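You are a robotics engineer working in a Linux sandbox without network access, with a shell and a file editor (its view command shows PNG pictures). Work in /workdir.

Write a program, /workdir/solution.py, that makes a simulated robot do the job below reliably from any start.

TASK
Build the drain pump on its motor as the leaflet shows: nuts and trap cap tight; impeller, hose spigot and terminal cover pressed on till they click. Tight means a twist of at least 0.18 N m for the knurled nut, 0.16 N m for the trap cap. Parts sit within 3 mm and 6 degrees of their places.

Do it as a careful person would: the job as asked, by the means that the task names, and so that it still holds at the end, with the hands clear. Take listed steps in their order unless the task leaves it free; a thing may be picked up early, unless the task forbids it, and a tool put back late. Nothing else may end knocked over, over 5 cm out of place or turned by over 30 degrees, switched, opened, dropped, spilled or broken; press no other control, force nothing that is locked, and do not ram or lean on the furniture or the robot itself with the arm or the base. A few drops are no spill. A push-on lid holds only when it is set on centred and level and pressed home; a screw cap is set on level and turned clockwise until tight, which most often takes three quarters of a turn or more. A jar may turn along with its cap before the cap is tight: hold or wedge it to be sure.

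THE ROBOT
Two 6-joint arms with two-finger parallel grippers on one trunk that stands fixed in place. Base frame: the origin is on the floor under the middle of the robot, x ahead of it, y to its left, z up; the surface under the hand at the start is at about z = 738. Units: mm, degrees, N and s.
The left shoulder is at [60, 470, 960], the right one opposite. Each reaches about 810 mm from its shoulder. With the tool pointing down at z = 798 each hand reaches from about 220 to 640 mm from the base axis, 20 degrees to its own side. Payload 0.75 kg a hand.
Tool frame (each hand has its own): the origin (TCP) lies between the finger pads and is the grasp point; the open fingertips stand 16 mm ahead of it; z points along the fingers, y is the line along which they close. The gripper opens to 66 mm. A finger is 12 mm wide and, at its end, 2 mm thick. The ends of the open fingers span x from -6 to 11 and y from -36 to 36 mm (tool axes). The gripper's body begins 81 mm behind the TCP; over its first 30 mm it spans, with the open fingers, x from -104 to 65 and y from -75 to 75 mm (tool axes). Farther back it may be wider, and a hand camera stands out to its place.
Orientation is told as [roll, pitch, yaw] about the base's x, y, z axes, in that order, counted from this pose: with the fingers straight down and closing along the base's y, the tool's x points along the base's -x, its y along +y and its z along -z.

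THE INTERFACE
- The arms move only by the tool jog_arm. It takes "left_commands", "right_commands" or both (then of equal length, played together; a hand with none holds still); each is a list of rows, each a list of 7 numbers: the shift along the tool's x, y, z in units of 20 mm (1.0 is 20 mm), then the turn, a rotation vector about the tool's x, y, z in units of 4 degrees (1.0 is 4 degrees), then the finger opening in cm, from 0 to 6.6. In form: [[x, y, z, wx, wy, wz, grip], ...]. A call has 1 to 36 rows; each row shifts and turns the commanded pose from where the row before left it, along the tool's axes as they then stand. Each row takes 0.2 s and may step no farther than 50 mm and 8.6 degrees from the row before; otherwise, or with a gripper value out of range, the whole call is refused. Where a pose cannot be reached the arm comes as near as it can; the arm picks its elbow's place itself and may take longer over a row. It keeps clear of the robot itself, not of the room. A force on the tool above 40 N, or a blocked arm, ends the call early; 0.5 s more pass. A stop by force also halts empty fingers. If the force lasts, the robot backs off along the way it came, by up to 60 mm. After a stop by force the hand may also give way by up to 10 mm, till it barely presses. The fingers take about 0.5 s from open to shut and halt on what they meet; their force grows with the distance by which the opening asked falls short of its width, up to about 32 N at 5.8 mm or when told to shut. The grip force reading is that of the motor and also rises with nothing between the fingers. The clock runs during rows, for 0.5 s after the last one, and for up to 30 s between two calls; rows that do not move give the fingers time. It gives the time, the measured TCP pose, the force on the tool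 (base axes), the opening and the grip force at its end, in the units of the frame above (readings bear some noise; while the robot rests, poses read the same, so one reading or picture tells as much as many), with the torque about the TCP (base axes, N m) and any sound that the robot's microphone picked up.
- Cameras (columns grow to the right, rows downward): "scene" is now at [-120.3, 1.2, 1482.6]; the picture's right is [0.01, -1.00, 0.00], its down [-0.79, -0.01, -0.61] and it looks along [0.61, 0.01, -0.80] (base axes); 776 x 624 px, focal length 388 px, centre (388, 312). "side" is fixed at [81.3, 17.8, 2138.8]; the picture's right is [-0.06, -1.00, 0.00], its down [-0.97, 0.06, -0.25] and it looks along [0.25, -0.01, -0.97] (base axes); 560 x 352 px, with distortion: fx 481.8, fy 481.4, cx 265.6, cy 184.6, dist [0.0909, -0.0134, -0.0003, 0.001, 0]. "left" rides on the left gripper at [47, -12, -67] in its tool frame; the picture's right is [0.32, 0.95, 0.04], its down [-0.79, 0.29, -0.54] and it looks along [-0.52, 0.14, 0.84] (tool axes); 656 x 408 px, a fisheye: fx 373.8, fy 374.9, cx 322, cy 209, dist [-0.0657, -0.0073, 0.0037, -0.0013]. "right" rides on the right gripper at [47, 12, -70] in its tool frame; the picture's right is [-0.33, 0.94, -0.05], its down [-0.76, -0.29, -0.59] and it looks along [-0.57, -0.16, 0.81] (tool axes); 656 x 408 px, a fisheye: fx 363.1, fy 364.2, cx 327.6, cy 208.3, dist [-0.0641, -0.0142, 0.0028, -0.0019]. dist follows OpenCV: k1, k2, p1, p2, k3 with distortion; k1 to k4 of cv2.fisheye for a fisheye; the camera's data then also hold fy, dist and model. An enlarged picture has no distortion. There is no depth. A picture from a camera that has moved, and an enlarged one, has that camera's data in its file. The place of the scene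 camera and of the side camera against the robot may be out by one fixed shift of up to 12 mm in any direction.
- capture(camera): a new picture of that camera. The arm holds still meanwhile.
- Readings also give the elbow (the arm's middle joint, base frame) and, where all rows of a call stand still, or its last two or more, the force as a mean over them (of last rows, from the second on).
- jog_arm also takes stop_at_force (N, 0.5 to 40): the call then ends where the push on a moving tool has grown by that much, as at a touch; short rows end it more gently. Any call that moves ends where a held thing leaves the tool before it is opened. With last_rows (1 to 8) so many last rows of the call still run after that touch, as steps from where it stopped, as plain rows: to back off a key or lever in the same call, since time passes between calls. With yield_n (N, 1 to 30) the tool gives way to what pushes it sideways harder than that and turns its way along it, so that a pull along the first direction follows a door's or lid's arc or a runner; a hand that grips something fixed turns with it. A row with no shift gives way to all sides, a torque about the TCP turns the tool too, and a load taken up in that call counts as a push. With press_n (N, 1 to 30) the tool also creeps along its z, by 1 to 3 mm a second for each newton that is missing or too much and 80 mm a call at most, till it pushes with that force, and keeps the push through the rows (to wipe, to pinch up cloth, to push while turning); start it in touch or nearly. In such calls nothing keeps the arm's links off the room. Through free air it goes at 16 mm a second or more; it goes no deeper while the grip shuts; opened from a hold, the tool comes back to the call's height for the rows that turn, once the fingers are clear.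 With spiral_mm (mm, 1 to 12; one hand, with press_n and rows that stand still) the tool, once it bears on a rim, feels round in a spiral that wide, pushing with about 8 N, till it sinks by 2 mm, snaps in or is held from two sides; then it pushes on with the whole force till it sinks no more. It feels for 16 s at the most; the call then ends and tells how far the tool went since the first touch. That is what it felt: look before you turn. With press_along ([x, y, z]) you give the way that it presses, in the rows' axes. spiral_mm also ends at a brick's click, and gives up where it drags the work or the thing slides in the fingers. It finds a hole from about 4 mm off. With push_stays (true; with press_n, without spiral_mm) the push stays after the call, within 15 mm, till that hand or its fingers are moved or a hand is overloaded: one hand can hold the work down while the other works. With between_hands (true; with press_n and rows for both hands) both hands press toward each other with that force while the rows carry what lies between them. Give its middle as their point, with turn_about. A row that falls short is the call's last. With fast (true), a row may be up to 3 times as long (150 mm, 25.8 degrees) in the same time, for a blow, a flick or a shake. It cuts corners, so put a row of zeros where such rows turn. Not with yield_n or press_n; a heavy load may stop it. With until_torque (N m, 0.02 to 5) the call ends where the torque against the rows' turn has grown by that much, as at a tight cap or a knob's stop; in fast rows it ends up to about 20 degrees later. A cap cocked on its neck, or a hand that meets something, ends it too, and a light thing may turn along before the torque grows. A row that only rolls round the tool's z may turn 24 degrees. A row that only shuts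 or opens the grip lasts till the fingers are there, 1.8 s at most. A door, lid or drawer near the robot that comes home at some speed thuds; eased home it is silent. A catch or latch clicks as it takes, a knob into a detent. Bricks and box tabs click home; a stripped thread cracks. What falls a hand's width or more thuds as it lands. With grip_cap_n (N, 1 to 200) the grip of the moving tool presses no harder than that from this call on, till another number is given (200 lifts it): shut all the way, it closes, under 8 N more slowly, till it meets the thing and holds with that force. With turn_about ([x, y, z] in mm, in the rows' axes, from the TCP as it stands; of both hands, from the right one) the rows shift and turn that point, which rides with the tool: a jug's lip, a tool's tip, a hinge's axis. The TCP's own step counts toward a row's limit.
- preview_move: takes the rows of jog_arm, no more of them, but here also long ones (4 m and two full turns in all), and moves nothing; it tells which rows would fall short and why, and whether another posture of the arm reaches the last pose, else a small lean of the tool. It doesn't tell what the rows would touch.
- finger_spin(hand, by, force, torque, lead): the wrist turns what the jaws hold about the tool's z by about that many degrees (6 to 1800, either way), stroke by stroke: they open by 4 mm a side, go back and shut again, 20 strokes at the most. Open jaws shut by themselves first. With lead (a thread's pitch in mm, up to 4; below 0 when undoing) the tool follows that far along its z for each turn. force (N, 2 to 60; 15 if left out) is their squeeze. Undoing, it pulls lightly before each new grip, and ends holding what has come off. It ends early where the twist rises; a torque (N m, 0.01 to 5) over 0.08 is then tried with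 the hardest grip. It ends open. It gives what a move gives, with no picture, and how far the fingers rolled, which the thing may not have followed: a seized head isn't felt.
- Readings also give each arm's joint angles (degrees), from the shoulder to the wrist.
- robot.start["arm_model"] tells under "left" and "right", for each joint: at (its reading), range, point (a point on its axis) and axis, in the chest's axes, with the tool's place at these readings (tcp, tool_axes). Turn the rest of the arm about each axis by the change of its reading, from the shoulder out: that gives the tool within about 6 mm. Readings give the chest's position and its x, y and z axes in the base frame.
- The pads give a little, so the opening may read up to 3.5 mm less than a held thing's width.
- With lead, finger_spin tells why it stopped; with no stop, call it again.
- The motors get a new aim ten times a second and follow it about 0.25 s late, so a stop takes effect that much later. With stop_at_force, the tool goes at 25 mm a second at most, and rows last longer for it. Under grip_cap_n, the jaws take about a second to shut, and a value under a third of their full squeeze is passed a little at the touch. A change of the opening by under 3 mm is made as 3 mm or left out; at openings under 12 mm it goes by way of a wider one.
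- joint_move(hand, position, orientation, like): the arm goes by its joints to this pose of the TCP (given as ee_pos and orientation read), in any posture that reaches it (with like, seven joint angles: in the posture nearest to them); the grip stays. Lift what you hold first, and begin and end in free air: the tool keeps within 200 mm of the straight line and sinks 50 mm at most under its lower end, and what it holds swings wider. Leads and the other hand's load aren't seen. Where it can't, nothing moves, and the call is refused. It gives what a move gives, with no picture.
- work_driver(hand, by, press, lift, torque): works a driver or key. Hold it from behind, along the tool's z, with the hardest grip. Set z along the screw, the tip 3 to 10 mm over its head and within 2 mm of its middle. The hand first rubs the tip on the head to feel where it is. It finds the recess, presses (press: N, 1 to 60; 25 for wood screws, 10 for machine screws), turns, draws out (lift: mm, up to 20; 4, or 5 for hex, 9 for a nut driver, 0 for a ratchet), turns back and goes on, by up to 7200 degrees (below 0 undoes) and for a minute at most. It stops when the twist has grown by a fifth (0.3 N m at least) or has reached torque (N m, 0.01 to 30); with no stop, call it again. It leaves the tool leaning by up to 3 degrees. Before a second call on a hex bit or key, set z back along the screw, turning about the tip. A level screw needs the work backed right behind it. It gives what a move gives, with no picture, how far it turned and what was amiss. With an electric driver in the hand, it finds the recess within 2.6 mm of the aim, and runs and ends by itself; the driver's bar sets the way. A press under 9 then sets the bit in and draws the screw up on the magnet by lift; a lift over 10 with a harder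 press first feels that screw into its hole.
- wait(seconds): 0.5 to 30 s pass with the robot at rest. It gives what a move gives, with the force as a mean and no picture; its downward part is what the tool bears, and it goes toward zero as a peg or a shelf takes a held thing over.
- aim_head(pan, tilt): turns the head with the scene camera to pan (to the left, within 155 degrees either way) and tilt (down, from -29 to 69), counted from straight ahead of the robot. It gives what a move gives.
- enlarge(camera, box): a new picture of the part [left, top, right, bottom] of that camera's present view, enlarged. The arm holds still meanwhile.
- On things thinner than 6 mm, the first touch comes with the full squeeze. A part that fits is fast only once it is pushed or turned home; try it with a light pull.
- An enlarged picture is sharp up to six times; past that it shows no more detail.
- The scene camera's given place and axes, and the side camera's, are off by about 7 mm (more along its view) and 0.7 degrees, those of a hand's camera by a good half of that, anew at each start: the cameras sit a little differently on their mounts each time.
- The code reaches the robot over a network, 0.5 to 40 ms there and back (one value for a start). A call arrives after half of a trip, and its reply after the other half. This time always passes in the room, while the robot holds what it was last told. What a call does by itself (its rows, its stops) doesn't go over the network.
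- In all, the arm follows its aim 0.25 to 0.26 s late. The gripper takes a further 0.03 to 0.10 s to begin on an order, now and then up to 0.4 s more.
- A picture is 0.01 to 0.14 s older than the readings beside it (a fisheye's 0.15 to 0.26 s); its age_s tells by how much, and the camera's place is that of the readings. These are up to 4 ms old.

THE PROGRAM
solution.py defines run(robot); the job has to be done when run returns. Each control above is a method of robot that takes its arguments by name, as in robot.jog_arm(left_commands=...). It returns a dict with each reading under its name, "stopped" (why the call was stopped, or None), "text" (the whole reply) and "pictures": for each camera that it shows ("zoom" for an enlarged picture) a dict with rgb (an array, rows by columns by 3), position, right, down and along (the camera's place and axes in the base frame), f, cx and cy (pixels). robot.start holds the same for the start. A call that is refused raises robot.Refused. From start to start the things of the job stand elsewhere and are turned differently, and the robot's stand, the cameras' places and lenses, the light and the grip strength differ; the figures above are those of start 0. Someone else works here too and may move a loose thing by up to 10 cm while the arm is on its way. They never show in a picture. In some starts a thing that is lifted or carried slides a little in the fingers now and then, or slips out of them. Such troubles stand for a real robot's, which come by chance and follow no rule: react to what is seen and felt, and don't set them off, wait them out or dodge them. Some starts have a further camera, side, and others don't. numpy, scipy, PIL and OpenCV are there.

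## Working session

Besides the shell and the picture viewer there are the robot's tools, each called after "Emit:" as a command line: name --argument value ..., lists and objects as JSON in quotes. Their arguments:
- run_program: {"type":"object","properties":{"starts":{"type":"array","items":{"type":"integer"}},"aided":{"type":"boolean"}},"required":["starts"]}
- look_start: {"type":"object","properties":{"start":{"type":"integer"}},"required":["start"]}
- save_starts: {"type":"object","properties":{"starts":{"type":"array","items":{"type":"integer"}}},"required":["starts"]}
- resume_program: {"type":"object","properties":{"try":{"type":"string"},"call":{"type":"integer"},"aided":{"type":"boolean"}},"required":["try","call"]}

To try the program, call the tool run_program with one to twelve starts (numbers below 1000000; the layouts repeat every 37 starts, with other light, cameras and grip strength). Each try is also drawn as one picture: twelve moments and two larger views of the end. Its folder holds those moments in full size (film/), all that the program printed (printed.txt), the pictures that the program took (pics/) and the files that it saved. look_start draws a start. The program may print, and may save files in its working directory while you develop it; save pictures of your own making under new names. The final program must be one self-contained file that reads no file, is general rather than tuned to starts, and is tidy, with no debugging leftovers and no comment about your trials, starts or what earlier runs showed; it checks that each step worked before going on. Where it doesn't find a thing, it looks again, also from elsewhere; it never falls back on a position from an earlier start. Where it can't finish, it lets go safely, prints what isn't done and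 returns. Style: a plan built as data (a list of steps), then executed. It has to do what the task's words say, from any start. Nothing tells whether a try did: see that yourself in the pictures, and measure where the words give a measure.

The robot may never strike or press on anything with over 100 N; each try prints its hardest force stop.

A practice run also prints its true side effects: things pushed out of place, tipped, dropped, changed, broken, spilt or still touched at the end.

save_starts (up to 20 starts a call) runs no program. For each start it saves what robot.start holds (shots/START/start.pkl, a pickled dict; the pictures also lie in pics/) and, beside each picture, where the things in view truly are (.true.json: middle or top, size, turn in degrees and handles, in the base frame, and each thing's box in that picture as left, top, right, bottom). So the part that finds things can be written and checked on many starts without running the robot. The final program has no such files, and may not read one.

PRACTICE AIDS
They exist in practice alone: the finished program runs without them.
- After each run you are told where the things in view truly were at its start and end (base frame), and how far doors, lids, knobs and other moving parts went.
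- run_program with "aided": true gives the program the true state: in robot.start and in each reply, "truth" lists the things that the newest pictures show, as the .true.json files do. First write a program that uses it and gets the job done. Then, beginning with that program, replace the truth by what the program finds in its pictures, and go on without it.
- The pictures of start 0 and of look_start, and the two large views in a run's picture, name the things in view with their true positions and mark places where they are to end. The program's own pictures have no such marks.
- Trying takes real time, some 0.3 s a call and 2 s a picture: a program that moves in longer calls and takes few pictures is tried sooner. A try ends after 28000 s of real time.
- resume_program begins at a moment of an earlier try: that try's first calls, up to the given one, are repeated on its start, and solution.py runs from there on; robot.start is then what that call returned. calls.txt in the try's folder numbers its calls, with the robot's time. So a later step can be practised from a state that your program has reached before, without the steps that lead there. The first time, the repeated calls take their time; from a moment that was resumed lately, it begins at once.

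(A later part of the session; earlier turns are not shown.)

```bash
cd /workdir && cat src/f_arm.py src/g_world.py
```

```text
# ---------------------------------------------------------------- one arm

class Trouble(Exception):
    """A move or a check did not come out as it should."""


class Arm:
    """Drives one hand to true poses, allowing for the arm's errors and its joints' friction."""
    # joint zeros, joint gains, sag, link lengths, shoulder shift, shoulder tilt
    ERRORS = np.r_[np.array([1.5, 1.5, 1.5, 3, 2, 2]) * DEG, [0.007] * 6, [0.6 * DEG] * 2, 1.5, 1.5, 1.5, [3.0] * 3, [0.4 * DEG] * 2]
    SLACK = np.r_[[0.35] * 3, [0.08 * DEG] * 3]
    STIFFNESS = np.array([43.0, 125, 160, 12, 42, 9]) * 1000    # N mm per radian
    FRICTION = np.array([0.13, 1.25, 0.52, 0.12, 0.28, 0.2]) * DEG
    SAG = np.array([0, -1.5, -0.45, 0, 0, 0]) * DEG
    WIDE = 66.0

    def __init__(self, robot, belief, side):
        self.robot, self.belief, self.side = robot, belief, side
        self.sign = 1 if side == "left" else -1
        self.shoulder = np.add(robot.start["chest position"], robot.start["arm_model"][side]["point"][1])
        self.parking = pose((280, 500 * self.sign, 1070), FINGERS_DOWN)
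        self.keys = [(side, "errors"), (side, "slack"), (side, "mount")]
        for key, deviation in zip(self.keys, (self.ERRORS, self.SLACK, np.r_[[3.5] * 3, [0.3 * DEG] * 3])):
            belief.reset(key, 0, deviation)
        self.q, self.opening, self.sounds, self.trim = None, self.WIDE, "", np.zeros((2, 6))
        self.read(robot.start)
        self.aimed(self.q + self.band(self.q).mean(0))
        self.lens = robot.start["pictures"][side]
        self.bracket = inv(forward(self.q, self.shoulder)) @ View(self.lens).told

    def read(self, reply):
        side = self.side
        axes = Rotation.from_euler("xyz", reply[side + "_orientation"], degrees=True).as_matrix() @ FINGERS_DOWN
        q = inverse(pose(reply[side + "_ee_pos"], axes), self.shoulder)
        joints = np.delete(reply[side + "_joint angles"], 2) * DEG * [-self.sign, 1, 1, -self.sign, 1, -self.sign]
        q = joints if q is None or np.abs(q - joints).max() > 0.5 * DEG else q
        if self.q is not None:
            self.belief.fade(self.keys[1], math.exp(-0.05 - norm(q - self.q) / (25 * DEG)), self.SLACK)
        self.q, self.reply, self.width = q, reply, reply[side + "_width"]
        self.sounds += reply.get("heard") or ""

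    def aimed(self, q):
        """Notes the joint angles that the robot is known to aim at."""
        self.aim, self.sent = q, forward(q, self.shoulder)

    def pose(self, q=None):
        """The true pose of the tool at these joint readings."""
        q = self.q if q is None else q
        zeros, gains, sag, longer, shift, tilt = np.split(self.belief[self.keys[0]], [6, 12, 14, 17, 20])
        true = q + zeros + gains * (q - (0, 0.5, 1.2, 0, 1.5, 0))
        true[1:3] += sag * (self.load(q)[1:3] - 1)
        result = turned(forward(true, self.shoulder + shift, longer), (*tilt, 0), self.shoulder)
        return result @ twist(self.belief[self.keys[1]])

    def mount(self):
        return self.bracket @ twist(self.belief[self.keys[2]])

    def camera(self):
        return self.pose() @ self.mount()

    def joints_for(self, target):
        """The joint readings that put the tool truly at this pose, or None."""
        error = self.belief[self.keys[0]]
        aim = shifted(target, -error[17:20])
        for _ in range(4):
            q = inverse(aim, self.shoulder)
            if q is None:
                return None
            q = q - error[:6]
            miss = target @ inv(self.pose(q))
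            aim = miss @ aim
            if norm(apply(miss, target[:3, 3]) - target[:3, 3]) < 0.02:
                break
        return q if (q > JOINT_LOW).all() and (q < JOINT_HIGH).all() else None

    def raised(self, tool, height):
        """This pose at no less than that height, drawn in if it would be out of reach."""
        tool = shifted(tool, Z * max(0.0, height - tool[2, 3]))
        wrist = tool[:3, 3] - HAND_LENGTH * tool[:3, 2] - self.shoulder
        return shifted(tool, -toward(heading(wrist)) * max(0.0, norm(wrist[:2]) - math.sqrt(596 ** 2 - wrist[2] ** 2)))

    @staticmethod
    def load(q):
        """Weight borne by each joint, as a share of that with the arm well out."""
        forearm = math.sin(q[1] + q[2])
        return np.array([1, 0.75 * math.sin(q[1] + 0.2) + 0.46 * forearm, forearm, 1, 1, 1])

    def band(self, q):
        """How far the command leads each joint when it turns down and when it turns up."""
        load = self.load(q)
        return self.trim + self.SAG * load + np.outer((-1, 1), self.FRICTION * (0.42 + 0.58 * load))

    def strain(self, q, force):
        """The joints' deflection under a force at the fingertips."""
        wrench = np.r_[force, np.cross(16 * self.pose(q)[:3, 2], force)]
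        return jacobian(q + self.belief[self.keys[0]][:6], self.shoulder).T @ wrench / self.STIFFNESS

    def call(self, rows, **options):
        rows = [[*map(float, row / np.repeat([20, 4], 3)), self.opening / 10] for row in rows]
        self.read(self.robot.jog_arm(**{self.side + "_commands": rows}, **options))
        if self.reply["stopped"]:
            self.aimed(self.q)
            raise Trouble(f"the {self.side} arm was {self.reply['stopped']}")

    def home(self):
        """Goes to the parking place by its joints, after which the commanded pose is known exactly."""
        self.read(self.robot.joint_move(hand=self.side, position=self.parking[:3, 3].tolist(), orientation=[0, 0, 0]))
        self.aimed(inverse(self.parking, self.shoulder))

    def torque(self):
        """The torque that resists a clockwise roll."""
        return -float(self.reply[self.side + "_torque"] @ forward(self.q, self.shoulder)[:3, 2])

    def grip(self, opening, squeeze=200):
        self.opening = float(np.clip(opening, 0, self.WIDE))
        self.call(np.zeros((2, 6)), grip_cap_n=squeeze)

    def command(self, aims):
        """Sends joint commands as rows. The robot takes rows to 0.1 mm and 0.01 degrees, so each
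        row makes up for the rounding of the one before."""
        rows, aims = [], list(aims)
        while aims:
            way, step = aims[0] - self.aim, untwist(inv(self.sent) @ forward(aims[0], self.shoulder))
            count = max(norm(step[:3]) / 46, norm(step[3:]) / (8.2 * DEG), np.abs(way).max() / (12 * DEG))
            if not way[:5].any():
                step[:5], count = 0, abs(way[5]) / (23 * DEG)
            if count > 1:
                aims[:1] = [self.aim + way * share for share in np.linspace(0, 1, int(count) + 2)[1:]]
                continue
            rows.append(np.r_[step[:3].round(1), (step[3:] / DEG).round(2)])
            self.aim, self.sent = aims.pop(0), self.sent @ twist(rows[-1] * np.repeat([1, DEG], 3))
            if len(rows) == 36 or not aims:
                self.call(rows)
                rows = []

    def roll(self, by):
        """Turns the last joint alone by so many degrees."""
        self.command([self.aim + (0, 0, 0, 0, 0, by * DEG)])

    def follow(self, path, push=None):
        """Leads the joints along a path of readings; push (N) builds up along it."""
        aims, at, lead = [], self.q, np.clip(self.aim - self.q, *self.band(self.q))
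        for i, q in enumerate(path):
            low, high = self.band(q)
            moving = np.abs(q - at) > 0.05 * DEG
            lead = np.where(moving, np.where(q > at, high, low), lead)
            at = np.where(moving, q, at)
            aims.append(q + lead)
            if push is not None:
                strain = self.strain(q, np.broadcast_to(push, (len(path), 3))[i])
                aims[-1] = q + strain + np.where(moving, lead, np.clip(lead + 2 * strain, low, high))
        self.command(aims)

    def line(self, start, target, step=40.0):
        """Joint readings along the straight way between two true poses."""
        shift, turn = target[:3, 3] - start[:3, 3], rotvec(target[:3, :3] @ start[:3, :3].T)
        count = int(max(norm(shift) / step, norm(turn) / (7 * DEG))) + 1
        path = [self.joints_for(pose(start[:3, 3] + share * shift, rot(share * turn) @ start[:3, :3]))
                for share in np.arange(1, count + 1) / count]
        if any(q is None for q in path):
            raise Trouble("the way is out of reach")
        return path

    def move(self, target, step=15.0, push=None):
        self.follow(self.line(self.pose(), target, step), push)

    def lift(self, by, step=10.0):
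        self.move(self.raised(self.pose(), self.pose()[2, 3] + by), step)

    def press(self, force):
        self.follow([self.q] * 2, -force * Z)

    def relax(self):
        """Takes the push out of the joints without moving them."""
        slack = self.q + self.band(self.q).mean(0)
        self.command([(self.aim + slack) / 2, slack])

    def settle(self, target, within, point=PINCH):
        """Backs off upward and comes in again until a point of the tool rests over its place.
        The joints stick and slip, so every approach ends a little differently."""
        back = np.array([-0.35, -0.7, -0.9, 1.0, 1.6, -1.2]) * DEG
        q = self.line(target, target)[0]
        for attempt in range(9):
            miss = apply(self.pose(), point) - apply(target, point)
            if norm(miss * (1, 1, 0.35)) < within * (1 + 0.12 * attempt) and norm(rotvec(inv(target) @ self.pose())) < 1.2 * within * DEG:
                break
            self.follow([q + back * share for share in (1, 1, 0.6, 0.3, 0.1, 0)])
            gap = np.clip(q - self.q, -DEG, DEG)
            self.trim[(back < 0) * 1, range(6)] += gap * np.where(np.abs(gap) > 0.3 * np.abs(back), 0.6, 0.3)
            self.trim = np.clip(self.trim, -0.7 * DEG, 0.7 * DEG)
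        log("  settle", attempt, miss, self.trim[(back < 0) * 1, range(6)] / DEG)  # dev

    def look(self, point, half_angle):
        """An enlarged picture round a point, with the fingers masked out."""
        self.read(self.robot.wait(seconds=0.5))
        x, y, z = apply(inv(self.camera()), point)
        bent = math.atan2(math.hypot(x, y), z) / max(math.hypot(x, y), 1e-6) * self.lens["f"]
        rows, columns = self.lens["rgb"].shape[:2]
        half = half_angle * DEG * self.lens["f"]
        u, v = np.clip(self.lens["cx"] + bent * x, half, columns - half), np.clip(self.lens["cy"] + bent * y, 20, rows - 20)
        box = [int(u - half), int(v - 20), int(u + half), int(v + 20)]
        view = View(self.robot.enlarge(camera=self.side, box=box)["pictures"]["zoom"])
        outlines = [[(8.8, -0.5, 16.6), (-1.9, -0.5, 16.6), (8.8, 3.2, 16.6), (-28, 7, -56), (18, 22, -26), (10, 7, -50), (0, 30, -50)],
                    [(19, 7, -22), (22, 40, -20), (26, 7, -36), (28, 40, -36), (0, 7, -56), (0, 60, -50)]]
        for side, outline in itertools.product((-1, 1), outlines):
            corners = apply(inv(self.mount()), [(x, side * (self.width / 2 + y), z) for x, y, z in outline])
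            cv2.fillConvexPoly(view.free, cv2.convexHull(view.project(corners).clip(-9000, 9000).astype(np.int32)), 0)
        return view


# ---------------------------------------------------------------- the things on the bench

class Thing:
    """A part that rides on the table, on a hand or on the motor. `step` is the one that fitted it."""
    step = None

    def __init__(self, kind, bench):
        self.kind, self.bench, self.parent, self.anchor = kind, bench, None, None

    @property
    def keys(self):
        return [self] + self.parent.keys

    @property
    def loose(self):
        return self.parent is self.bench and self is not self.bench.motor

    def put(self, parent, where, shifts, turns):
        """Notes a new pose, unsure by so many mm and degrees in the parent's axes."""
        self.parent, self.anchor = parent, inv(parent.pose()) @ where
        self.bench.belief.reset(self, 0, np.zeros(6))
        self.loosen(shifts, turns)

    def loosen(self, shifts, turns):
        self.bench.belief.loosen(self, np.r_[np.broadcast_to(shifts, 3), np.broadcast_to(turns, 3) * DEG])

    def pose(self):
        step = self.bench.belief[self]
        return self.parent.pose() @ pose(self.anchor[:3, 3] + step[:3], rot(step[3:]) @ self.anchor[:3, :3])

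    def middle(self):
        return apply(self.pose(), Z * self.kind.model.height * self.bench.scale / 2)

    def cloud(self, where=None):
        return apply(self.pose() if where is None else where, self.kind.model.cloud * self.bench.scale)


class Bench:
    """The table and all that is known to stand on it."""
    keys = ["bench"]

    def __init__(self, belief):
        self.motor = Thing(KINDS["motor"], self)
        self.belief, self.things, self.clutter = belief, [self.motor], np.zeros((0, 3))
        belief.reset("bench", [1.0, 738.0], [0.05, 7.0])

    @property
    def scale(self):
        return self.belief["bench"][0]

    @property
    def top(self):
        return self.belief["bench"][1]

    @property
    def doubt(self):
        """How unsure the size of a thing in a picture is, as a share."""
        return self.belief.deviation("bench")[0] + 0.01

    def pose(self):
        return pose(Z * self.top)

    def missing(self, kind):
        return (len(STUDS) if kind.model is NUT else 1) - sum(thing.kind is kind for thing in self.things)

    def nominal(self, where):
        return pose(where[:3, 3] / self.scale, where[:3, :3])

    def rest(self, thing, where, shift, turn):
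        thing.put(self, where, (shift, shift, 0.15), (0.1, 0.1, turn))

    def obstacles(self, *but):
        """Points on everything that a hand has to keep clear of."""
        stand = [(181, y, z) for y in range(-650, 651, 10) for z in (780, 805, 835)]
        return np.vstack([stand, self.clutter] + [thing.cloud() for thing in self.things if thing not in but])

    def see(self, eye, view, thing, least=0.33):
        """Fits a thing's model to a picture and learns from it; False if it is not there."""
        def predict():
            return self.nominal(inv(eye.camera()) @ thing.pose())

        keys, camera, model = list(dict.fromkeys(eye.keys + thing.keys + self.keys)), inv(eye.camera()), thing.kind.model
        sight = unit(apply(camera, thing.middle()))
        others = [(other.kind.model, self.nominal(camera @ other.pose())) for other in self.things if other is not thing
                  and norm(np.cross(sight, apply(camera, other.middle()))) < model.radius + other.kind.model.radius + 35]
        before = predict()  # dev
        fit = view.find(model, predict(), 1.3 * self.belief.spread(predict, keys), others)
        fit = view.refine(model, fit.pose, spread_about(pose(Z * model.height / 2), 2.0, 1.5), others, widths=(2.0, 1.1))
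        seen = fit.support > least and fit.count > 25 and self.belief.update(predict, keys, fit, max(model.radius, model.height / 3), 0.8 if model is GASKET else 0.16)
        show(view, thing, fit, others, seen, before)  # dev
        return seen
```

```bash
cd /workdir && cat src/g_xfind.py src/h_plan.py
```

```text
# ---------------------------------------------------------------- finding things

class Head:
    """The scene camera."""
    keys = ["head"]

    def __init__(self, robot, belief):
        self.robot, self.belief, self.told = robot, belief, None
        belief.reset("head", 0, np.r_[8, 8, 11, [0.7 * DEG] * 3])

    def camera(self):
        return self.told @ twist(self.belief["head"])

    def look(self):
        """One picture of the whole table, put together from enlarged ones."""
        self.robot.aim_head(pan=0, tilt=53)
        self.robot.wait(seconds=0.5)
        picture = self.robot.capture(camera="scene")["pictures"]["scene"]
        whole = View(picture)
        self.told, (width, height) = whole.told, whole.size // 3 + 3
        bottom = int(min(whole.project(apply(inv(whole.told), (170, 0, 738)))[1], whole.size[1]))
        boxes = [[int(left), int(top), int(left + width), int(top + height)] for left in np.linspace(0, whole.size[0] - width, 3)
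                 for top in (max(bottom - 1.5 * height, 0), bottom - height)]
        return stitched(picture, boxes[0][1], bottom, [self.robot.enlarge(camera="scene", box=box)["pictures"]["zoom"] for box in boxes])


def stitched(picture, top, bottom, tiles):
    """Those rows of the picture at three times its size, with the tiles laid over it."""
    result = dict(picture, f=3 * picture["f"], cx=3 * picture["cx"], cy=3 * (picture["cy"] - top),
                  rgb=cv2.resize(picture["rgb"][top:bottom], None, fx=3, fy=3))
    for tile in tiles:
        k = result["f"] / tile["f"]
        move = [[k, 0, result["cx"] - 0.5 - k * (tile["cx"] - 0.5)], [0, k, result["cy"] - 0.5 - k * (tile["cy"] - 0.5)]]
        cv2.warpAffine(tile["rgb"], np.array(move), result["rgb"].shape[1::-1], result["rgb"], borderMode=cv2.BORDER_TRANSPARENT)
    return View(result)


class Chart:
    """A picture's colours laid out on the table's plane, a cell to a millimetre."""
    CORNER, SIZE = np.array([150, -780]), (780, 1560)

    def __init__(self, bench, view, camera):
        self.bench, self.view, self.camera, self.eye = bench, view, camera, camera[:3, 3]
        cells = np.dstack([*np.indices(self.SIZE, np.float32) + self.CORNER[:, None, None], np.full(self.SIZE, bench.top)]).astype(np.float32)
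        seen = cv2.transform(cells, inv(camera)[:3])
        pixels = view.project(seen).astype(np.float32)
        clear = (cv2.remap(view.free, pixels, None, cv2.INTER_NEAREST) > 0) & (seen[..., 2] < 2.2 * (self.eye[2] - bench.top))
        clear &= cells[..., 0] + (self.eye[0] - cells[..., 0]) * (835 - bench.top) / (self.eye[2] - bench.top) > 178
        r, g, b = np.log(cv2.GaussianBlur(cv2.remap(view.rgb, pixels, None, cv2.INTER_LINEAR).astype(np.float32), (0, 0), 0.8) + 8).transpose(2, 0, 1)
        redness, warmth, light = r - g, (r + g) / 2 - b, np.maximum(r, g)
        middle = clear & (warmth > 0.15) & (np.abs(cells[..., 0] - 470) < 230) & (np.abs(cells[..., 1]) < 600)
        middle[0, 0] = True
        red, warm = np.median(redness[middle]), np.median(warmth[middle])
        plain = (middle & (np.abs(redness - red) < 0.12) & (np.abs(warmth - warm) < 0.2)).astype(np.float32)
        self.light = light - (cv2.blur(light * plain, (201, 201)) + 0.01 * np.median(light[middle])) / (cv2.blur(plain, (201, 201)) + 0.01)
        self.colours = np.select(
            [~clear, (b - r > 0.5) & (b - g > 0.22), (redness < -0.27) & (g - b > 0.12), redness > max(0.5, red + 0.27),
             (self.light < -0.75) & (warmth < 0.75 * warm) | (self.light < -1.3), warmth < 0.55 * warm, (warmth > warm + 0.45) & (self.light > -0.6)],
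            [UNSEEN, BLUE, GREEN, RED, BLACK, PALE, YELLOW], WOOD).astype(np.uint8)
        self.wood = self.colours == WOOD
        wide = cv2.morphologyEx(np.uint8(self.colours == BLACK), cv2.MORPH_OPEN, np.ones((1, 161)))
        self.colours[wide > 0] = UNSEEN

    def cell(self, points):
        """The cells in front of which these points appear."""
        rays = points - self.eye
        return np.round(self.eye[:2] + rays[..., :2] * (self.bench.top - self.eye[2]) / rays[..., 2:] - self.CORNER).astype(np.int32)

    def cover(self, thing):
        outline = cv2.convexHull(self.cell(thing.cloud())[:, ::-1].copy())
        self.colours[(cv2.dilate(cv2.fillConvexPoly(0 * self.colours, outline, 1), np.ones((5, 5))) > 0) & ~self.wood] = UNSEEN

    def shows(self, points):
        """The share of these points that are in open view."""
        cells = np.clip(self.cell(points), 0, np.subtract(self.SIZE, 1))
        return np.mean(self.colours[tuple(cells.T)] != UNSEEN)

    def blobs(self, kind, count):
        """The cells that look most like the middle of such a thing, with wood all round it."""
        size = int(1.3 * kind.model.radius + 0.35 * kind.model.height)
        if kind.paint == [WOOD]:
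            slope = np.hypot(cv2.Sobel(self.light, -1, 1, 0), cv2.Sobel(self.light, -1, 0, 1))
            inner = np.clip(slope - np.percentile(slope[self.wood], 97), 0, 0.3) * 10 * cv2.erode(np.uint8(self.wood), np.ones((15, 15)))
        else:
            inner = np.isin(self.colours, kind.paint[:1] + [colour for colour, *_ in kind.paint[1:]])
            inner = inner * cv2.morphologyEx(np.uint8(~self.wood), cv2.MORPH_TOPHAT, np.ones((int(1.5 * size) + 20 | 1,) * 2))
        mass = cv2.blur(cv2.blur(np.float32(inner), (size, size)), (size, size))
        _, _, boxes, middles = cv2.connectedComponentsWithStats(cv2.dilate(np.uint8(inner > 0), np.ones((5, 5))))
        cells = [*np.argwhere((mass > 0.04) & (mass >= cv2.dilate(mass, np.ones((size // 2 | 1,) * 2)))),
                 *middles[(boxes[:, 2:4].max(1) > 0.6 * size) & (boxes[:, 2:4].max(1) < 2.6 * size), ::-1].astype(int)]
        merit, found = mass * cv2.blur(np.float32(self.wood), (2 * size + 50,) * 2) ** 2, []
        for cell in sorted(cells, key=lambda cell: -merit[tuple(cell)]):
            if merit[tuple(cell)] > 0.012 and all(norm(cell - other) > size / 3 for other in found):
                found.append(cell)
        return found[:count]

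    def placed(self, kind, cell, axes):
        """The pose with these axes in which the thing rests on the table and appears at that cell."""
        middle = axes[:, 2] * kind.model.height * self.bench.scale / 2
        height = middle[2] - (kind.model.cloud @ axes[2]).min() * self.bench.scale
        ray = np.r_[cell + self.CORNER, self.bench.top] - self.eye
        return pose(self.eye + ray * (1 + height / ray[2]) - middle, axes)

    def match(self, kind, cell, axes, riders):
        """Slides the thing's painted outline round a cell. Gives the best likeness and the pose there."""
        size = math.hypot(kind.model.radius, kind.model.height / 2)
        step = int(size / 42) + 1
        half, play = int((1.25 * size + 9) / step), int((12 + 0.35 * size) / step)
        grid = (np.indices((2 * half + 1,) * 2).reshape(2, -1).T - half) * step + cell + self.CORNER
        where = self.placed(kind, cell, axes)
        nearest, paint = np.full(len(grid), np.inf), np.full(len(grid), WOOD)
        for part, offset in [(kind, np.eye(4))] + riders:
            eye, points = (apply(inv(where @ offset), p) / self.bench.scale for p in (self.eye, np.c_[grid, 0 * paint + self.bench.top]))
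            share = part.model.first_hit(eye, points)
            hit = np.flatnonzero(share < nearest)
            nearest[hit], paint[hit] = share[hit], part.paint[0]
            for colour, normal, beyond in part.paint[1:]:
                paint[hit[(eye + share[hit, None] * (points[hit] - eye)) @ normal > beyond]] = colour
        paint = paint.reshape(2 * half + 1, -1)
        rim = np.abs(cv2.distanceTransform(np.uint8(paint == WOOD), cv2.DIST_L2, 3) - 3.5) < 2.1
        rows, columns = (np.clip(at + step * np.arange(-half - play, half + play + 1), 0, most - 1) for at, most in zip(cell, self.SIZE))
        patch = self.colours[np.ix_(rows, columns)]
        layers = [(np.select([patch == WOOD, patch == UNSEEN], [0, -0.1], -0.8), rim / rim.sum())]
        layers += [(np.select([patch == WOOD, patch == UNSEEN, patch == colour], [0, 0.55, 1], 0.45), (paint == colour) / (paint != WOOD).sum())
                   for colour in np.unique(paint)[1:]]
        _, best, _, at = cv2.minMaxLoc(sum(cv2.matchTemplate(np.float32(seen), np.float32(shape), cv2.TM_CCORR) for seen, shape in layers))
        return best, self.placed(kind, cell + step * (np.array(at[::-1]) - play), axes)

    def sighting(self, kind, cell, riders=()):
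        """The likeness and the pose of such a thing near that cell, by its colours and then by its edges."""
        guesses = []
        for rank, (tilt, spin) in enumerate(kind.postures):
            full = 360 if tilt % 180 else kind.period or (90 if kind.model.lines else 1)
            turns = [rot(Z * yaw * DEG) @ rot(Y * tilt * DEG) @ rot(Z * spin * DEG) for yaw in range(0, full, 15)]
            if kind.paint == [WOOD]:
                guesses += [(0.6, self.placed(kind, cell, axes), rank, 11) for axes in turns[:12]]
            else:
                guesses += [(*guess, rank, 2.5) for guess in sorted((self.match(kind, cell, axes, list(riders)) for axes in turns), key=lambda guess: -guess[0])[:3]]
        least, results = max(0.5, max(guess[0] for guess in guesses) - 0.12), [(-math.inf, 0.0, None)]
        for likeness, where, rank, shift in guesses:
            if likeness > least:
                spread = spread_about(pose(Z * kind.model.height / 2, where[:3, :3].T), (shift, shift, 0), (0, 0, 6))
                start = self.bench.nominal(inv(self.camera) @ where)
                fit = self.view.find(kind.model, start, np.c_[spread, np.r_[inv(start)[:3, 3] * self.bench.doubt, 0, 0, 0]])
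                found = self.camera @ fit.pose
                where = self.placed(kind, self.cell(apply(found, Z * kind.model.height / 2)), found[:3, :3])
                results.append((likeness + (fit.support - 0.3) * (fit.count / 150) ** 0.4 - 0.03 * bool(rank), likeness + fit.support, where))
        return max(results, key=lambda result: result[0])[1:]

    def clutter(self):
        """Points on the fronts of the large things that stand on the table and are no part of the job."""
        wood = cv2.morphologyEx(np.uint8(self.wood), cv2.MORPH_OPEN, np.ones((25, 25)))
        table = cv2.erode(cv2.fillConvexPoly(0 * wood, cv2.convexHull(cv2.findNonZero(wood)), 1), np.ones((81, 81)), borderValue=0)
        bulk = cv2.morphologyEx(np.uint8(~self.wood & (self.colours != UNSEEN)), cv2.MORPH_CLOSE, np.ones((9, 9)))
        bulk = cv2.morphologyEx(bulk, cv2.MORPH_OPEN, np.ones((25, 25))) & (cv2.blur(np.float32(self.colours == BLACK), (61, 61)) < 0.35)
        points = [np.zeros((0, 3))]
        for cell in np.argwhere((bulk & table)[::12, ::12]) * 12:
            foot = cell + self.CORNER
            way, far = unit(foot - self.eye[:2]), norm(foot - self.eye[:2])
            ray = tuple(np.clip(cell + np.outer(np.arange(-30, 620, 10), way), 0, np.subtract(self.SIZE, 1)).astype(int).T)
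            if foot[0] > 480 and abs(foot[1]) < 660 and not bulk[ray][:3].all():
                length = 10 * np.argmax(np.r_[(wood & table)[ray][3:], 1])
                points.append([(*foot, z) for z in self.bench.top + np.arange(0, (self.eye[2] - self.bench.top) * length / (far + length) + 9, 18)])
        return np.vstack(points)


def take_stock(bench, eye, view):
    """Checks the known things against a picture, forgets those that are gone and looks for all that are missing."""
    chart, motor = Chart(bench, view, eye.camera()), bench.motor
    if motor.parent:
        motor.loosen((2, 2, 0), (0, 0, 1))
    if not motor.parent or chart.shows(motor.cloud()) > 0.75 and not bench.see(eye, view, motor, 0.4):
        riders = [(thing.kind, inv(motor.pose()) @ thing.pose()) for thing in bench.things if thing.parent is motor]
        score, where = max([(0, None)] + [chart.sighting(motor.kind, cell, riders) for cell in chart.blobs(motor.kind, 3)], key=lambda found: found[0])
        if score > 1.1:
            bench.rest(motor, where, 30, 5)
        if score <= 1.1 or not bench.see(eye, view, motor):
            raise Trouble("the motor is not in sight")
        chart = Chart(bench, view, eye.camera())
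    for thing in sorted(bench.things, key=lambda thing: (thing.loose, -thing.kind.model.radius)):
        if thing.loose and chart.shows(thing.cloud()) > 0.75 and not bench.see(eye, view, thing, 0.4):
            bench.things.remove(thing)
        else:
            chart.cover(thing)
    sightings = [(*chart.sighting(kind, cell), kind) for kind in KINDS.values() if bench.missing(kind)
                 for cell in chart.blobs(kind, 5 + 2 * bench.missing(kind))]
    for score, where, kind in sorted(sightings, key=lambda found: -found[0]):
        if score > 1.12 and bench.missing(kind) and chart.shows(apply(where, kind.model.cloud)) > (0.3 if score > 1.45 else 0.7):
            thing = Thing(kind, bench)
            bench.things.append(thing)
            bench.rest(thing, where, 25, 6)
            bench.see(eye, view, thing)
            chart.cover(thing)
            log("found", kind.name, score, thing.middle(), math.acos(np.clip(where[2, 2], -1, 1)) / DEG)  # dev
    return chart


# ---------------------------------------------------------------- choosing holds and ways

Hold = namedtuple("Hold", "arm lean yaw grip")
YAWS = range(0, 360, 15)
CARRY_LEANS = (0, 15, 28, 40, 52, 70, 90, 110, 128, 140, 160, 180, -40, -90, -140)


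class Planner:
    def __init__(self, bench, arms):
        self.bench, self.arms = bench, arms

    def grasp(self, hold):
        """The tool's pose in the frame of the part that it holds."""
        side = hold.arm.sign * hold.grip.wall * self.bench.scale
        axes = rot(-X * np.sign(side) * 15 * DEG) @ rot(-Y * hold.lean * DEG) @ FINGERS_DOWN
        pinch = pose((0, side, (hold.grip.height - 6) * self.bench.scale + 6), axes)
        return upright((0, 0, 0), hold.yaw * DEG) @ pinch @ pose(-WALL_PINCH if side else -PINCH - 2.0 * X * bool(hold.lean))

    def width(self, kind, hold):
        return self.bench.scale * (36 if kind.model is COVER and hold.yaw % 180 else hold.grip.width)

    def effort(self, arm, tool, opening, obstacles):
        """How awkward this pose is for the arm; infinite where it is out of reach or blocked."""
        wrist = tool[:3, 3] - HAND_LENGTH * tool[:3, 2] - arm.shoulder
        span = max(norm(wrist), norm(wrist + 30 * Z))
        q = inverse(tool, arm.shoulder) if tool[2, 2] < -0.5 and abs(tool[2, 1]) < 0.55 and span < 594 else None
        if q is None or (q < JOINT_LOW + 8 * DEG).any() or (q > JOINT_HIGH - 8 * DEG).any() or q[4] < 20 * DEG or abs(q[3]) > 110 * DEG:
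            return math.inf
        room = min(hand_room(apply(inv(tool), obstacles), opening), apply(tool, HAND_CORNERS)[:, 2].min() - self.bench.top)
        if room < 1.5:
            return math.inf
        return 30 / room + max(0, span - 560) / 25 + (q[5] / 2) ** 4 + 3 * (1 + tool[2, 2]) + 6 * abs(tool[2, 1]) + 0.3 / q[4]

    def holds(self, kind, where, grip, leans, obstacles, yaws=None):
        """All ways of holding a part at this pose, with their efforts."""
        obstacles = obstacles[np.hypot(*(obstacles - where[:3, 3])[:, :2].T) < 260]
        yaws = yaws or (YAWS[::6] if kind.model is COVER else YAWS)
        options = {}
        for arm, lean, yaw in itertools.product([arm for arm in self.arms if norm((where[:3, 3] - arm.shoulder)[:2]) < 790], leans, yaws):
            hold = Hold(arm, lean, yaw, grip)
            effort = self.effort(arm, where @ self.grasp(hold), min(self.width(kind, hold) + 8, Arm.WIDE), obstacles)
            if effort < math.inf:
                options[hold] = effort
        return options

    @staticmethod
    def matches(first, second, period=0):
        """(effort, hold, hold) for the best way of going from each first hold to a second one."""
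        def key(hold):
            return hold.arm, hold.lean, hold.yaw % period if period else 0

        best = {key(hold): hold for hold in sorted(second, key=second.get, reverse=True)}
        return [(effort + second[best[key(hold)]], hold, best[key(hold)]) for hold, effort in first.items() if key(hold) in best]

    def spots(self, thing, obstacles):
        """Free places on the table, spread over the reach of both arms."""
        grid = np.array(list(itertools.product(range(250, 600, 12), range(-500, 501, 12))), float)
        room = cKDTree(obstacles[:, :2]).query(grid)[0] - max(thing.kind.model.radius, 22) * self.bench.scale
        for other in self.bench.things:
            if other is not thing:
                outline = cv2.convexHull(other.cloud()[:, :2].astype(np.float32))
                near = np.flatnonzero(np.hypot(*(grid - other.middle()[:2]).T) < other.kind.model.radius)
                room[[i for i in near if cv2.pointPolygonTest(outline, tuple(grid[i]), False) > 0]] = 0
        merit = np.minimum(room, 60) - 0.03 * np.hypot(*(grid - thing.middle()[:2]).T)
        far = [np.hypot(*(grid - arm.shoulder[:2]).T) for arm in self.arms]
        found = {}
        for (own, other), (near, reach) in itertools.product((far, far[::-1]), [(560, 560), (560, 650), (560, 700), (650, 650), (470, 2000)]):
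            fits = np.flatnonzero((own < near) & (own > 330) & (other < reach) & (room > 14))
            if len(fits):
                found[fits[merit[fits].argmax()]] = True
        return grid[list(found)]

    def resting(self, thing, spot, axes):
        where = pose((*spot, 0), axes) @ pose(-Z * thing.kind.model.height / 2)
        return shifted(where, Z * (self.bench.top - thing.cloud(where)[:, 2].min()))

    def first_hop(self, thing, remaining, keep_out=None):
        """The first of the fewest moves over the table after which the part stands well.
        remaining(pose) is the effort left from such a pose. Gives the hold, and the pose and hold to set it down."""
        kind, obstacles = thing.kind, self.bench.obstacles(thing)
        picks = self.holds(kind, thing.pose(), kind.waist, CARRY_LEANS, obstacles)
        spots = self.spots(thing, obstacles if keep_out is None else np.vstack([obstacles, keep_out]))
        stops, efforts = [], []
        for postures in ([np.eye(3)], [rot(Z * yaw * DEG) @ rot(Y * 90 * DEG) for yaw in (45, 135, 225, 315)]):
            for spot, axes in itertools.product(spots, postures):
                where = self.resting(thing, spot, axes)
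                stops.append((where, self.holds(kind, where, kind.waist, CARRY_LEANS, obstacles, YAWS if axes[2, 2] > 0.9 else (0, 180))))
                efforts.append(remaining(where))
            for _ in range(3):
                onward = {}
                for (where, holds), rest in zip(stops, efforts):
                    for hold, effort in holds.items():
                        if effort + rest < onward.get(hold, (math.inf,))[0]:
                            onward[hold] = effort + rest, where
                totals = {hold: effort for hold, (effort, _) in onward.items()}
                efforts = [min([rest] + [8 + match[0] for match in self.matches(holds, totals)]) for (_, holds), rest in zip(stops, efforts)]
            ways = self.matches(picks, totals)
            if ways:
                _, pick, place = min(ways, key=lambda way: way[0])
                return pick, onward[place][1], place
        raise Trouble(f"no way to move the {kind.name}")

    def way(self, arm, target, load=None):
        """Joint readings up, across at a clear height and down to the target."""
        start, obstacles = arm.pose(), self.bench.obstacles(load)
        tree = cKDTree(obstacles)
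        carried = apply(inv(start), load.cloud()[::3]) if load else np.array([PINCH])
        for height in self.bench.top + np.arange(70, 400, 30):
            up, over = arm.raised(start, height), arm.raised(target, height)
            rise, first, fall = arm.line(start, up), arm.line(over, over)[0], arm.line(over, target, 25.0)
            count = int(max(norm((over - up)[:3, 3]) / 36, np.abs(first - rise[-1]).max() / (7 * DEG))) + 1
            across = [rise[-1] + (first - rise[-1]) * i / count for i in range(count + 1)]
            if all(hand_room(apply(inv(tool), obstacles), arm.WIDE) > 24 and tree.query(apply(tool, carried), distance_upper_bound=26)[0].min() > 26
                   and apply(tool, carried)[:, 2].min() > self.bench.top + 35 for tool in map(arm.pose, across)):
                break
        return rise + across + fall
```

```bash
cd /workdir && cat src/i_job.py
```

```text
# ---------------------------------------------------------------- the job

# Heights are those of the part's foot in the motor's frame. The part is lined up at `hover`, meets its
# mate at `entry`, is lowered by hand to `lowered` and is then brought to its seat by the finish.
Step = namedtuple("Step", "part mate site hover entry lowered seat finish torque pitch", defaults=(0, 0))
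AXIS, STROKE = (0, 0), 160
PLAN = [
    Step("magnet rotor", "motor", AXIS, 70, 54, 19, 17, "rest"),
    Step("shaft seal", "magnet rotor", AXIS, 92, 72, 56, 50.3, "rest"),
    Step("impeller", "magnet rotor", AXIS, 97, 81, 72.5, 71, "click"),
    Step("gasket ring", "motor", AXIS, 100, 62, 54, 54, "rest"),
    Step("housing", "motor", AXIS, 97, 79, 54.3, 54.3, "rest"),
    *[Step("knurled nut", "motor", stud, 133, 115, 108.3, 102.3, "screw", 0.18, 1.0) for stud in STUDS],
    Step("check valve", "housing", OUTLET, 124, 108, 93.5, 92.3, "rest"),
    Step("hose spigot", "housing", OUTLET, 128, 108, 94, 92.3, "click"),
    Step("coin strainer", "housing", AXIS, 146, 130, 103.3, 102.3, "rest"),
    Step("trap cap", "housing", AXIS, 150, 130, 124.3, 118.3, "screw", 0.16, 4.0),
    Step("terminal cover", "motor", (0, -72.2), 76, 52, 47, 45.7, "click"),
]


class Job:
    def __init__(self, robot):
        self.robot, self.belief = robot, Belief()
        self.bench = Bench(self.belief)
        self.arms = [Arm(robot, self.belief, side) for side in ("left", "right")]
        self.planner, self.parked, self.motor = Planner(self.bench, self.arms), set(), None

    # ---- moving about

    def load(self, arm):
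        return next((thing for thing in self.bench.things if thing.parent is arm), None)

    def park(self, arm):
        if arm not in self.parked:
            arm.follow(self.planner.way(arm, arm.parking, self.load(arm)))
            self.parked.add(arm)

    def travel(self, arm, target):
        for other in self.arms:
            if other is not arm:
                self.park(other)
        self.parked.discard(arm)
        arm.trim *= 0.4
        arm.follow(self.planner.way(arm, target, self.load(arm)))

    def look_at(self, arm, thing, margin=14):
        model = thing.kind.model
        size = math.hypot(model.radius, model.height / 2) + margin
        return arm.look(thing.middle(), np.clip(math.atan(size / norm(thing.middle() - arm.camera()[:3, 3])) / DEG, 17, 33))

    def calibrate(self, arm):
        """Learns the arm's errors from pictures of its fingers and of the motor."""
        for yaw, back, height, lean in ((0, 110, 210, 10), (-65, 90, 200, 10), (-140, 40, 210, 20), (0, 160, 190, 28), (65, 90, 230, 15), (140, 40, 210, 20)):
            place = self.motor.pose()[:3, 3]
            out = heading(place - arm.shoulder)
            axes = rot(-toward(out + 90 * DEG) * lean * DEG) @ rot(Z * (out + yaw * DEG)) @ FINGERS_DOWN
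            self.travel(arm, arm.raised(pose(place - back * toward(out), axes), place[2] + height))
            if back == 110:
                self.see_fingers(arm)
            self.bench.see(arm, self.look_at(arm, self.motor), self.motor)

    def see_fingers(self, arm):
        view, fingers = arm.look(apply(arm.pose(), PINCH), 33), finger_edges(arm.width)
        view.free[:] = 1
        fit = view.find(fingers, inv(arm.mount()), spread_about(arm.mount(), 4, 0.3))
        log("fingers", fit.support, untwist(arm.mount() @ fit.pose))  # dev
        if fit.support > 0.6:
            self.belief.update(lambda: inv(arm.mount()), arm.keys[2:], fit, 150)

    # ---- taking and setting down

    def pick(self, thing, hold):
        arm, kind, grasp = hold.arm, thing.kind, self.planner.grasp(hold)
        width = self.planner.width(kind, hold)
        log("pick", kind.name, arm.side, hold[1:])  # dev
        above = Z * max(28.0, thing.cloud()[:, 2].max() + 14 - apply(thing.pose() @ grasp, 16 * Z)[2])
        self.travel(arm, arm.raised(shifted(thing.pose() @ grasp, above + 8 * Z), 0))
        arm.grip(width + 30)
        if not self.bench.see(arm, self.look_at(arm, thing), thing):
            raise Trouble(f"the {kind.name} is not where it was")
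        target = thing.pose() @ grasp
        near = apply(inv(target), self.bench.obstacles(thing))
        arm.opening = next((min(width + gap, arm.WIDE) for gap in (18, 12) if hand_room(near, width + gap) > 4), min(width + 8, arm.WIDE))
        arm.settle(shifted(target, above - 8 * Z), 1.0)
        arm.move(target, 6.0)
        log("  at", untwist(inv(target) @ arm.pose())[:3])  # dev
        arm.grip(width - 3.8 if kind.model is SEAL else 0, kind.squeeze)
        log("  width", arm.width, width, arm.reply[arm.side + "_finger_force"])  # dev
        if abs(arm.width - width + 1) > 5:
            arm.grip(width + 16)
            arm.lift(40)
            raise Trouble(f"the fingers did not close on the {kind.name}")
        held = inv(arm.pose()) @ thing.pose()
        held[1, 3] -= apply(held, apply(grasp, PINCH))[1]
        thing.put(arm, arm.pose() @ held, (1.2, 0.5, 1.2), (1.5, 3, 1.5))
        if hold.grip.wall:
            thing.loosen(2, 5)
        arm.lift(25)

    def check_load(self, arm, view=None):
        thing = self.load(arm)
        thing.loosen((0.8, 0.2, 0.8), (0.5, 2, 0.5))
        if not self.bench.see(arm, view or self.look_at(arm, thing, 8), thing):
            raise Trouble(f"the {thing.kind.name} is not in the hand as it was")
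        log("  held", (inv(arm.pose()) @ thing.pose())[:3, 3], (inv(arm.pose()) @ thing.pose())[:3, 2] / DEG)  # dev

    def tool_for(self, arm, goal, near):
        """The tool pose, close to `near`, that brings the held part to the goal."""
        thing = self.load(arm)
        held = inv(arm.pose()) @ thing.pose()
        r = (inv(goal) @ near @ held)[:3, :3]
        spin = math.atan2(r[1, 0] - r[0, 1], r[0, 0] + r[1, 1])
        if thing.kind.period:
            spin -= wrap(spin, thing.kind.period * DEG)
        return goal @ upright((0, 0, 0), spin) @ inv(held)

    def hop(self, thing, remaining, keep_out=None):
        """Moves a part to a better place on the table."""
        pick, goal, place = self.planner.first_hop(thing, remaining, keep_out)
        log("hop", thing.kind.name, thing.middle(), goal[:3, 3], goal[:3, 2], place[1:])  # dev
        arm, near = pick.arm, goal @ self.planner.grasp(place)
        goal = goal @ upright((0, 0, 0), (place.yaw - pick.yaw) * DEG)
        self.pick(thing, pick)
        self.travel(arm, shifted(near, 22 * Z))
        self.check_load(arm)
        target = self.tool_for(arm, goal, near)
        arm.settle(shifted(target, 7 * Z), 1.5)
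        arm.move(shifted(target, -1.5 * Z), 2.5)
        where = thing.pose()
        where = turned(where, turn_between(where[:3, 2], goal[:3, 2]), thing.middle())
        arm.relax()
        arm.grip(arm.width + 16)
        self.bench.rest(thing, shifted(where, Z * (goal[2, 3] - where[2, 3])), 2.5, 4)
        arm.lift(thing.cloud()[:, 2].max() - arm.pose()[2, 3] + 30)

    def seat_holds(self, step, motor_pose=None):
        kind = KINDS[step.part]
        seat = self.seat(step)
        obstacles = self.bench.obstacles(*[thing for thing in self.bench.things if thing.parent is self.bench and thing is not self.motor])
        obstacles = obstacles[(np.hypot(*(obstacles - seat[:3, 3])[:, :2].T) > 34) & (obstacles[:, 2] > seat[2, 3] + kind.pinch.height)]
        yaws = None
        if kind.model is GASKET:
            blade = round(heading((inv(seat) @ self.fitted("impeller").pose())[:3, 0]) / DEG)
            yaws = [blade + between + aside for between in range(45, 360, 90) for aside in (-6, 0, 6)]
        return self.planner.holds(kind, seat, kind.pinch, (0, 12, 20, -12, -20) if kind.model is COVER else (0,), obstacles, yaws)

    def fitted(self, name):
        return next((thing for thing in self.bench.things if thing.kind.name == name and thing.step), None)

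    def seat(self, step, height=None):
        """The pose of the part's foot on its way in, in line with its mate."""
        scale, site, mate = self.bench.scale, np.array([*step.site, 0.0]), self.fitted(step.mate)
        if mate:
            site = apply(inv(self.motor.pose()) @ mate.pose(), scale * (site + Z * (step.entry - mate.step.seat))) / scale
        return self.motor.pose() @ pose(scale * np.r_[site[:2], step.seat if height is None else height])

    def fetch(self, step):
        """Takes a part for this step in a hold that suits its seat. Gives that hold."""
        kind, goals = KINDS[step.part], self.seat_holds(step)
        if not goals:
            raise Trouble(f"the seat of the {kind.name} is out of reach")

        def ways(thing, where, free=False):
            picks = self.planner.holds(kind, where, kind.pinch, {hold.lean for hold in goals}, self.bench.obstacles(thing), YAWS if free else None)
            return self.planner.matches(picks, goals, 0 if free else kind.period)

        for _ in range(6):
            loose = [thing for thing in self.bench.things if thing.kind is kind and thing.parent is self.bench]
            if not loose:
                raise Trouble(f"no {kind.name} in sight")
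            direct = [(*way, thing) for thing in loose for way in ways(thing, thing.pose())]
            if direct:
                _, pick, place, thing = min(direct, key=lambda way: way[0])
                self.pick(thing, pick)
                return place
            thing = min(loose, key=lambda thing: min(norm(thing.middle() - hold.arm.shoulder) for hold in goals))
            self.hop(thing, lambda where: min([math.inf] + [way[0] for way in ways(thing, where, True)]))
        raise Trouble(f"the {kind.name} could not be brought within reach")

    # ---- fitting

    def see_pump(self, arm, view):
        for play in (0.7, 5):
            self.motor.loosen((play, play, 0), (0, 0, 0.6 * play))
            if any([self.bench.see(arm, view, thing) for thing in (self.fitted("housing"), self.motor) if thing]):
                return
        raise Trouble("the motor is not where it was")

    def gap(self, step, thing):
        """Where a part's foot is against its seat."""
        return apply(inv(self.seat(step)), thing.pose()[:3, 3])

    def line_up(self, step, hold, height, within):
        """Looks at the held part and at the pump, and brings the part in line at this height."""
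        arm = hold.arm
        view = arm.look(self.seat(step, step.entry)[:3, 3], 33)
        self.check_load(arm, view)
        self.see_pump(arm, view)
        target = self.tool_for(arm, self.seat(step, height), self.seat(step) @ self.planner.grasp(hold))
        if arm.pose()[2, 3] > target[2, 3] + 10:
            arm.move(target, 5.0)
        arm.settle(target, within, (inv(arm.pose()) @ self.load(arm).pose())[:3, 3])

    def lower(self, step, arm):
        """Lowers the held part with a light push; False if it catches on its mate."""
        thing = self.load(arm)
        arm.move(self.tool_for(arm, self.seat(step, step.lowered), arm.pose()), 2.0)
        for push in (3, 6, 0):
            short = self.gap(step, thing)[2] / self.bench.scale + step.seat - step.lowered
            log("  lowered", self.gap(step, thing), short)  # dev
            if short < 1.5 or not push:
                return short < 0.5 * min(step.entry - step.lowered, 10)
            arm.press(push)

    def lay_ring(self, step, hold):
        """Sets the pinched wall of the soft ring against the boss, so that the rest springs round it."""
        arm, target = hold.arm, self.seat(step) @ self.planner.grasp(hold)
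        wall, middle = apply(target, WALL_PINCH), (target @ inv(arm.pose()) @ self.load(arm).pose())[:3, 3]
        place = self.seat(step)[:3, 3] - unit((middle - wall) * (1, 1, 0)) * (hold.grip.wall - 0.8) * self.bench.scale
        target = shifted(target, (place - wall) * (1, 1, 0))
        arm.move(shifted(target, 5 * Z), 3.0)
        arm.settle(shifted(target, 4 * Z), 0.7, WALL_PINCH)
        arm.move(target, 1.5)
        log("  ring", apply(arm.pose(), WALL_PINCH) - apply(target, WALL_PINCH))  # dev
        return True

    def insert(self, step, hold):
        arm = hold.arm
        self.travel(arm, arm.raised(self.seat(step, step.hover + 6) @ self.planner.grasp(hold), 0))
        self.line_up(step, hold, step.hover, 1.2)
        arm.sounds = ""
        for _ in range(6):
            self.line_up(step, hold, step.entry + 4, 0.6)
            if self.lay_ring(step, hold) if hold.grip.wall else self.lower(step, arm):
                return
            arm.relax()
            arm.move(self.tool_for(arm, self.seat(step, step.entry + 8), arm.pose()), 3.0)
        raise Trouble(f"the {step.part} does not go in")

    def click(self, step, arm):
        for push in range(4, 36, 3):
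            if "snap" in arm.sounds:
                break
            arm.press(push)
            log("  push", push, self.gap(step, self.load(arm)), arm.reply[arm.side + "_wrist_force"])  # dev

    def screw(self, step, arm):
        """Runs the part down stroke by stroke, then turns it in small steps until the wrist feels it tight."""
        thing, idle = self.load(arm), []
        for stroke in range(12):
            if stroke or arm.aim[5] > 100 * DEG:
                self.regrip(step, arm, thing)
            arm.press(2)
            free = min(360 * (self.gap(step, thing)[2] - 1.3) / step.pitch, STROKE - arm.aim[5] / DEG)
            if free > 20 and thing.kind.model is NUT:
                arm.roll(free)
                idle.append(arm.torque())
            firm = []
            while arm.aim[5] < (STROKE - 4) * DEG and len(firm) < 14:
                arm.roll(min(3.5 if firm else 14, STROKE - arm.aim[5] / DEG))
                twist_now = arm.torque() - np.median(idle + [0.04, 0.04])
                firm = firm + [twist_now] if twist_now > 0.055 else []
                idle += [] if firm else [arm.torque()]
                if firm: log("  twist", arm.q[5] / DEG, twist_now, apply(inv(self.seat(step)) @ arm.pose(), PINCH))  # dev
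                if len(firm) > 1 and np.mean(firm[-2:]) > step.torque + 0.075:
                    return
        raise Trouble(f"the {step.part} does not get tight")

    def regrip(self, step, arm, thing):
        """Opens the fingers, winds the wrist back and takes the part again, in line with its thread."""
        arm.relax()
        arm.grip(arm.width + 8)
        if thing.parent is arm:
            thing.put(self.motor, self.seat(step) @ pose(Z * self.gap(step, thing)[2]), (0.6, 0.6, 1.5), (1.5, 1.5, 0.1))
        thing.loosen((0.2, 0.2, 1.5 * step.pitch), (0.5, 0.5, 0))
        for within in (2.5, 1.4):
            view = self.look_at(arm, thing, 45)
            self.see_pump(arm, view)
            if not self.bench.see(arm, view, thing):
                raise Trouble(f"the {step.part} is not on its thread")
            tool = turned(arm.pose(), turn_between(arm.pose()[:3, 2], -Z), apply(arm.pose(), PINCH))
            miss = apply(self.seat(step), Z * (self.gap(step, thing)[2] + thing.kind.pinch.height)) - apply(tool, PINCH)
            log("  regrip", self.gap(step, thing), thing.pose()[:2, 2] / DEG, miss)  # dev
            if norm(miss * (1, 1, 0.55)) > within:
                arm.move(shifted(tool, miss + 3 * Z))
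                arm.settle(shifted(tool, miss), 1.0)
            if within > 2:
                arm.roll(-STROKE - arm.aim[5] / DEG)
        arm.grip(0)
        if abs(arm.width + 1 - thing.kind.pinch.width * self.bench.scale) > 3:
            raise Trouble(f"the fingers did not close on the {step.part}")

    def rest(self, step, arm):
        pass

    def let_go(self, step, arm, thing):
        arm.relax()
        arm.grip(arm.width + (7 if thing.kind.pinch.wall else 13))
        yaw = heading((inv(self.seat(step)) @ thing.pose())[:3, 0])
        play = 2.5 if thing.kind.pinch.wall else 0.7
        thing.put(self.motor, self.seat(step) @ upright((0, 0, 0), yaw), (play, play, 3), (2, 2, 2))
        arm.lift(self.bench.scale * (thing.kind.model.height - thing.kind.pinch.height) + 32 + 20 * bool(thing.kind.pinch.wall), 5.0)
        arm.grip(arm.WIDE)
        view = self.look_at(arm, thing, 45)
        self.see_pump(arm, view)
        self.bench.see(arm, view, thing)
        log("  seated", self.gap(step, thing), thing.pose()[:2, 2] / DEG)  # dev
        thing.put(self.motor, self.seat(step) @ upright((0, 0, 0), yaw), (0.7, 0.7, 0.3), (0.4, 0.4, 2))
        self.bench.see(arm, view, thing)
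        log("  seated", self.gap(step, thing), thing.pose()[:2, 2] / DEG)  # dev
        thing.step = step
```

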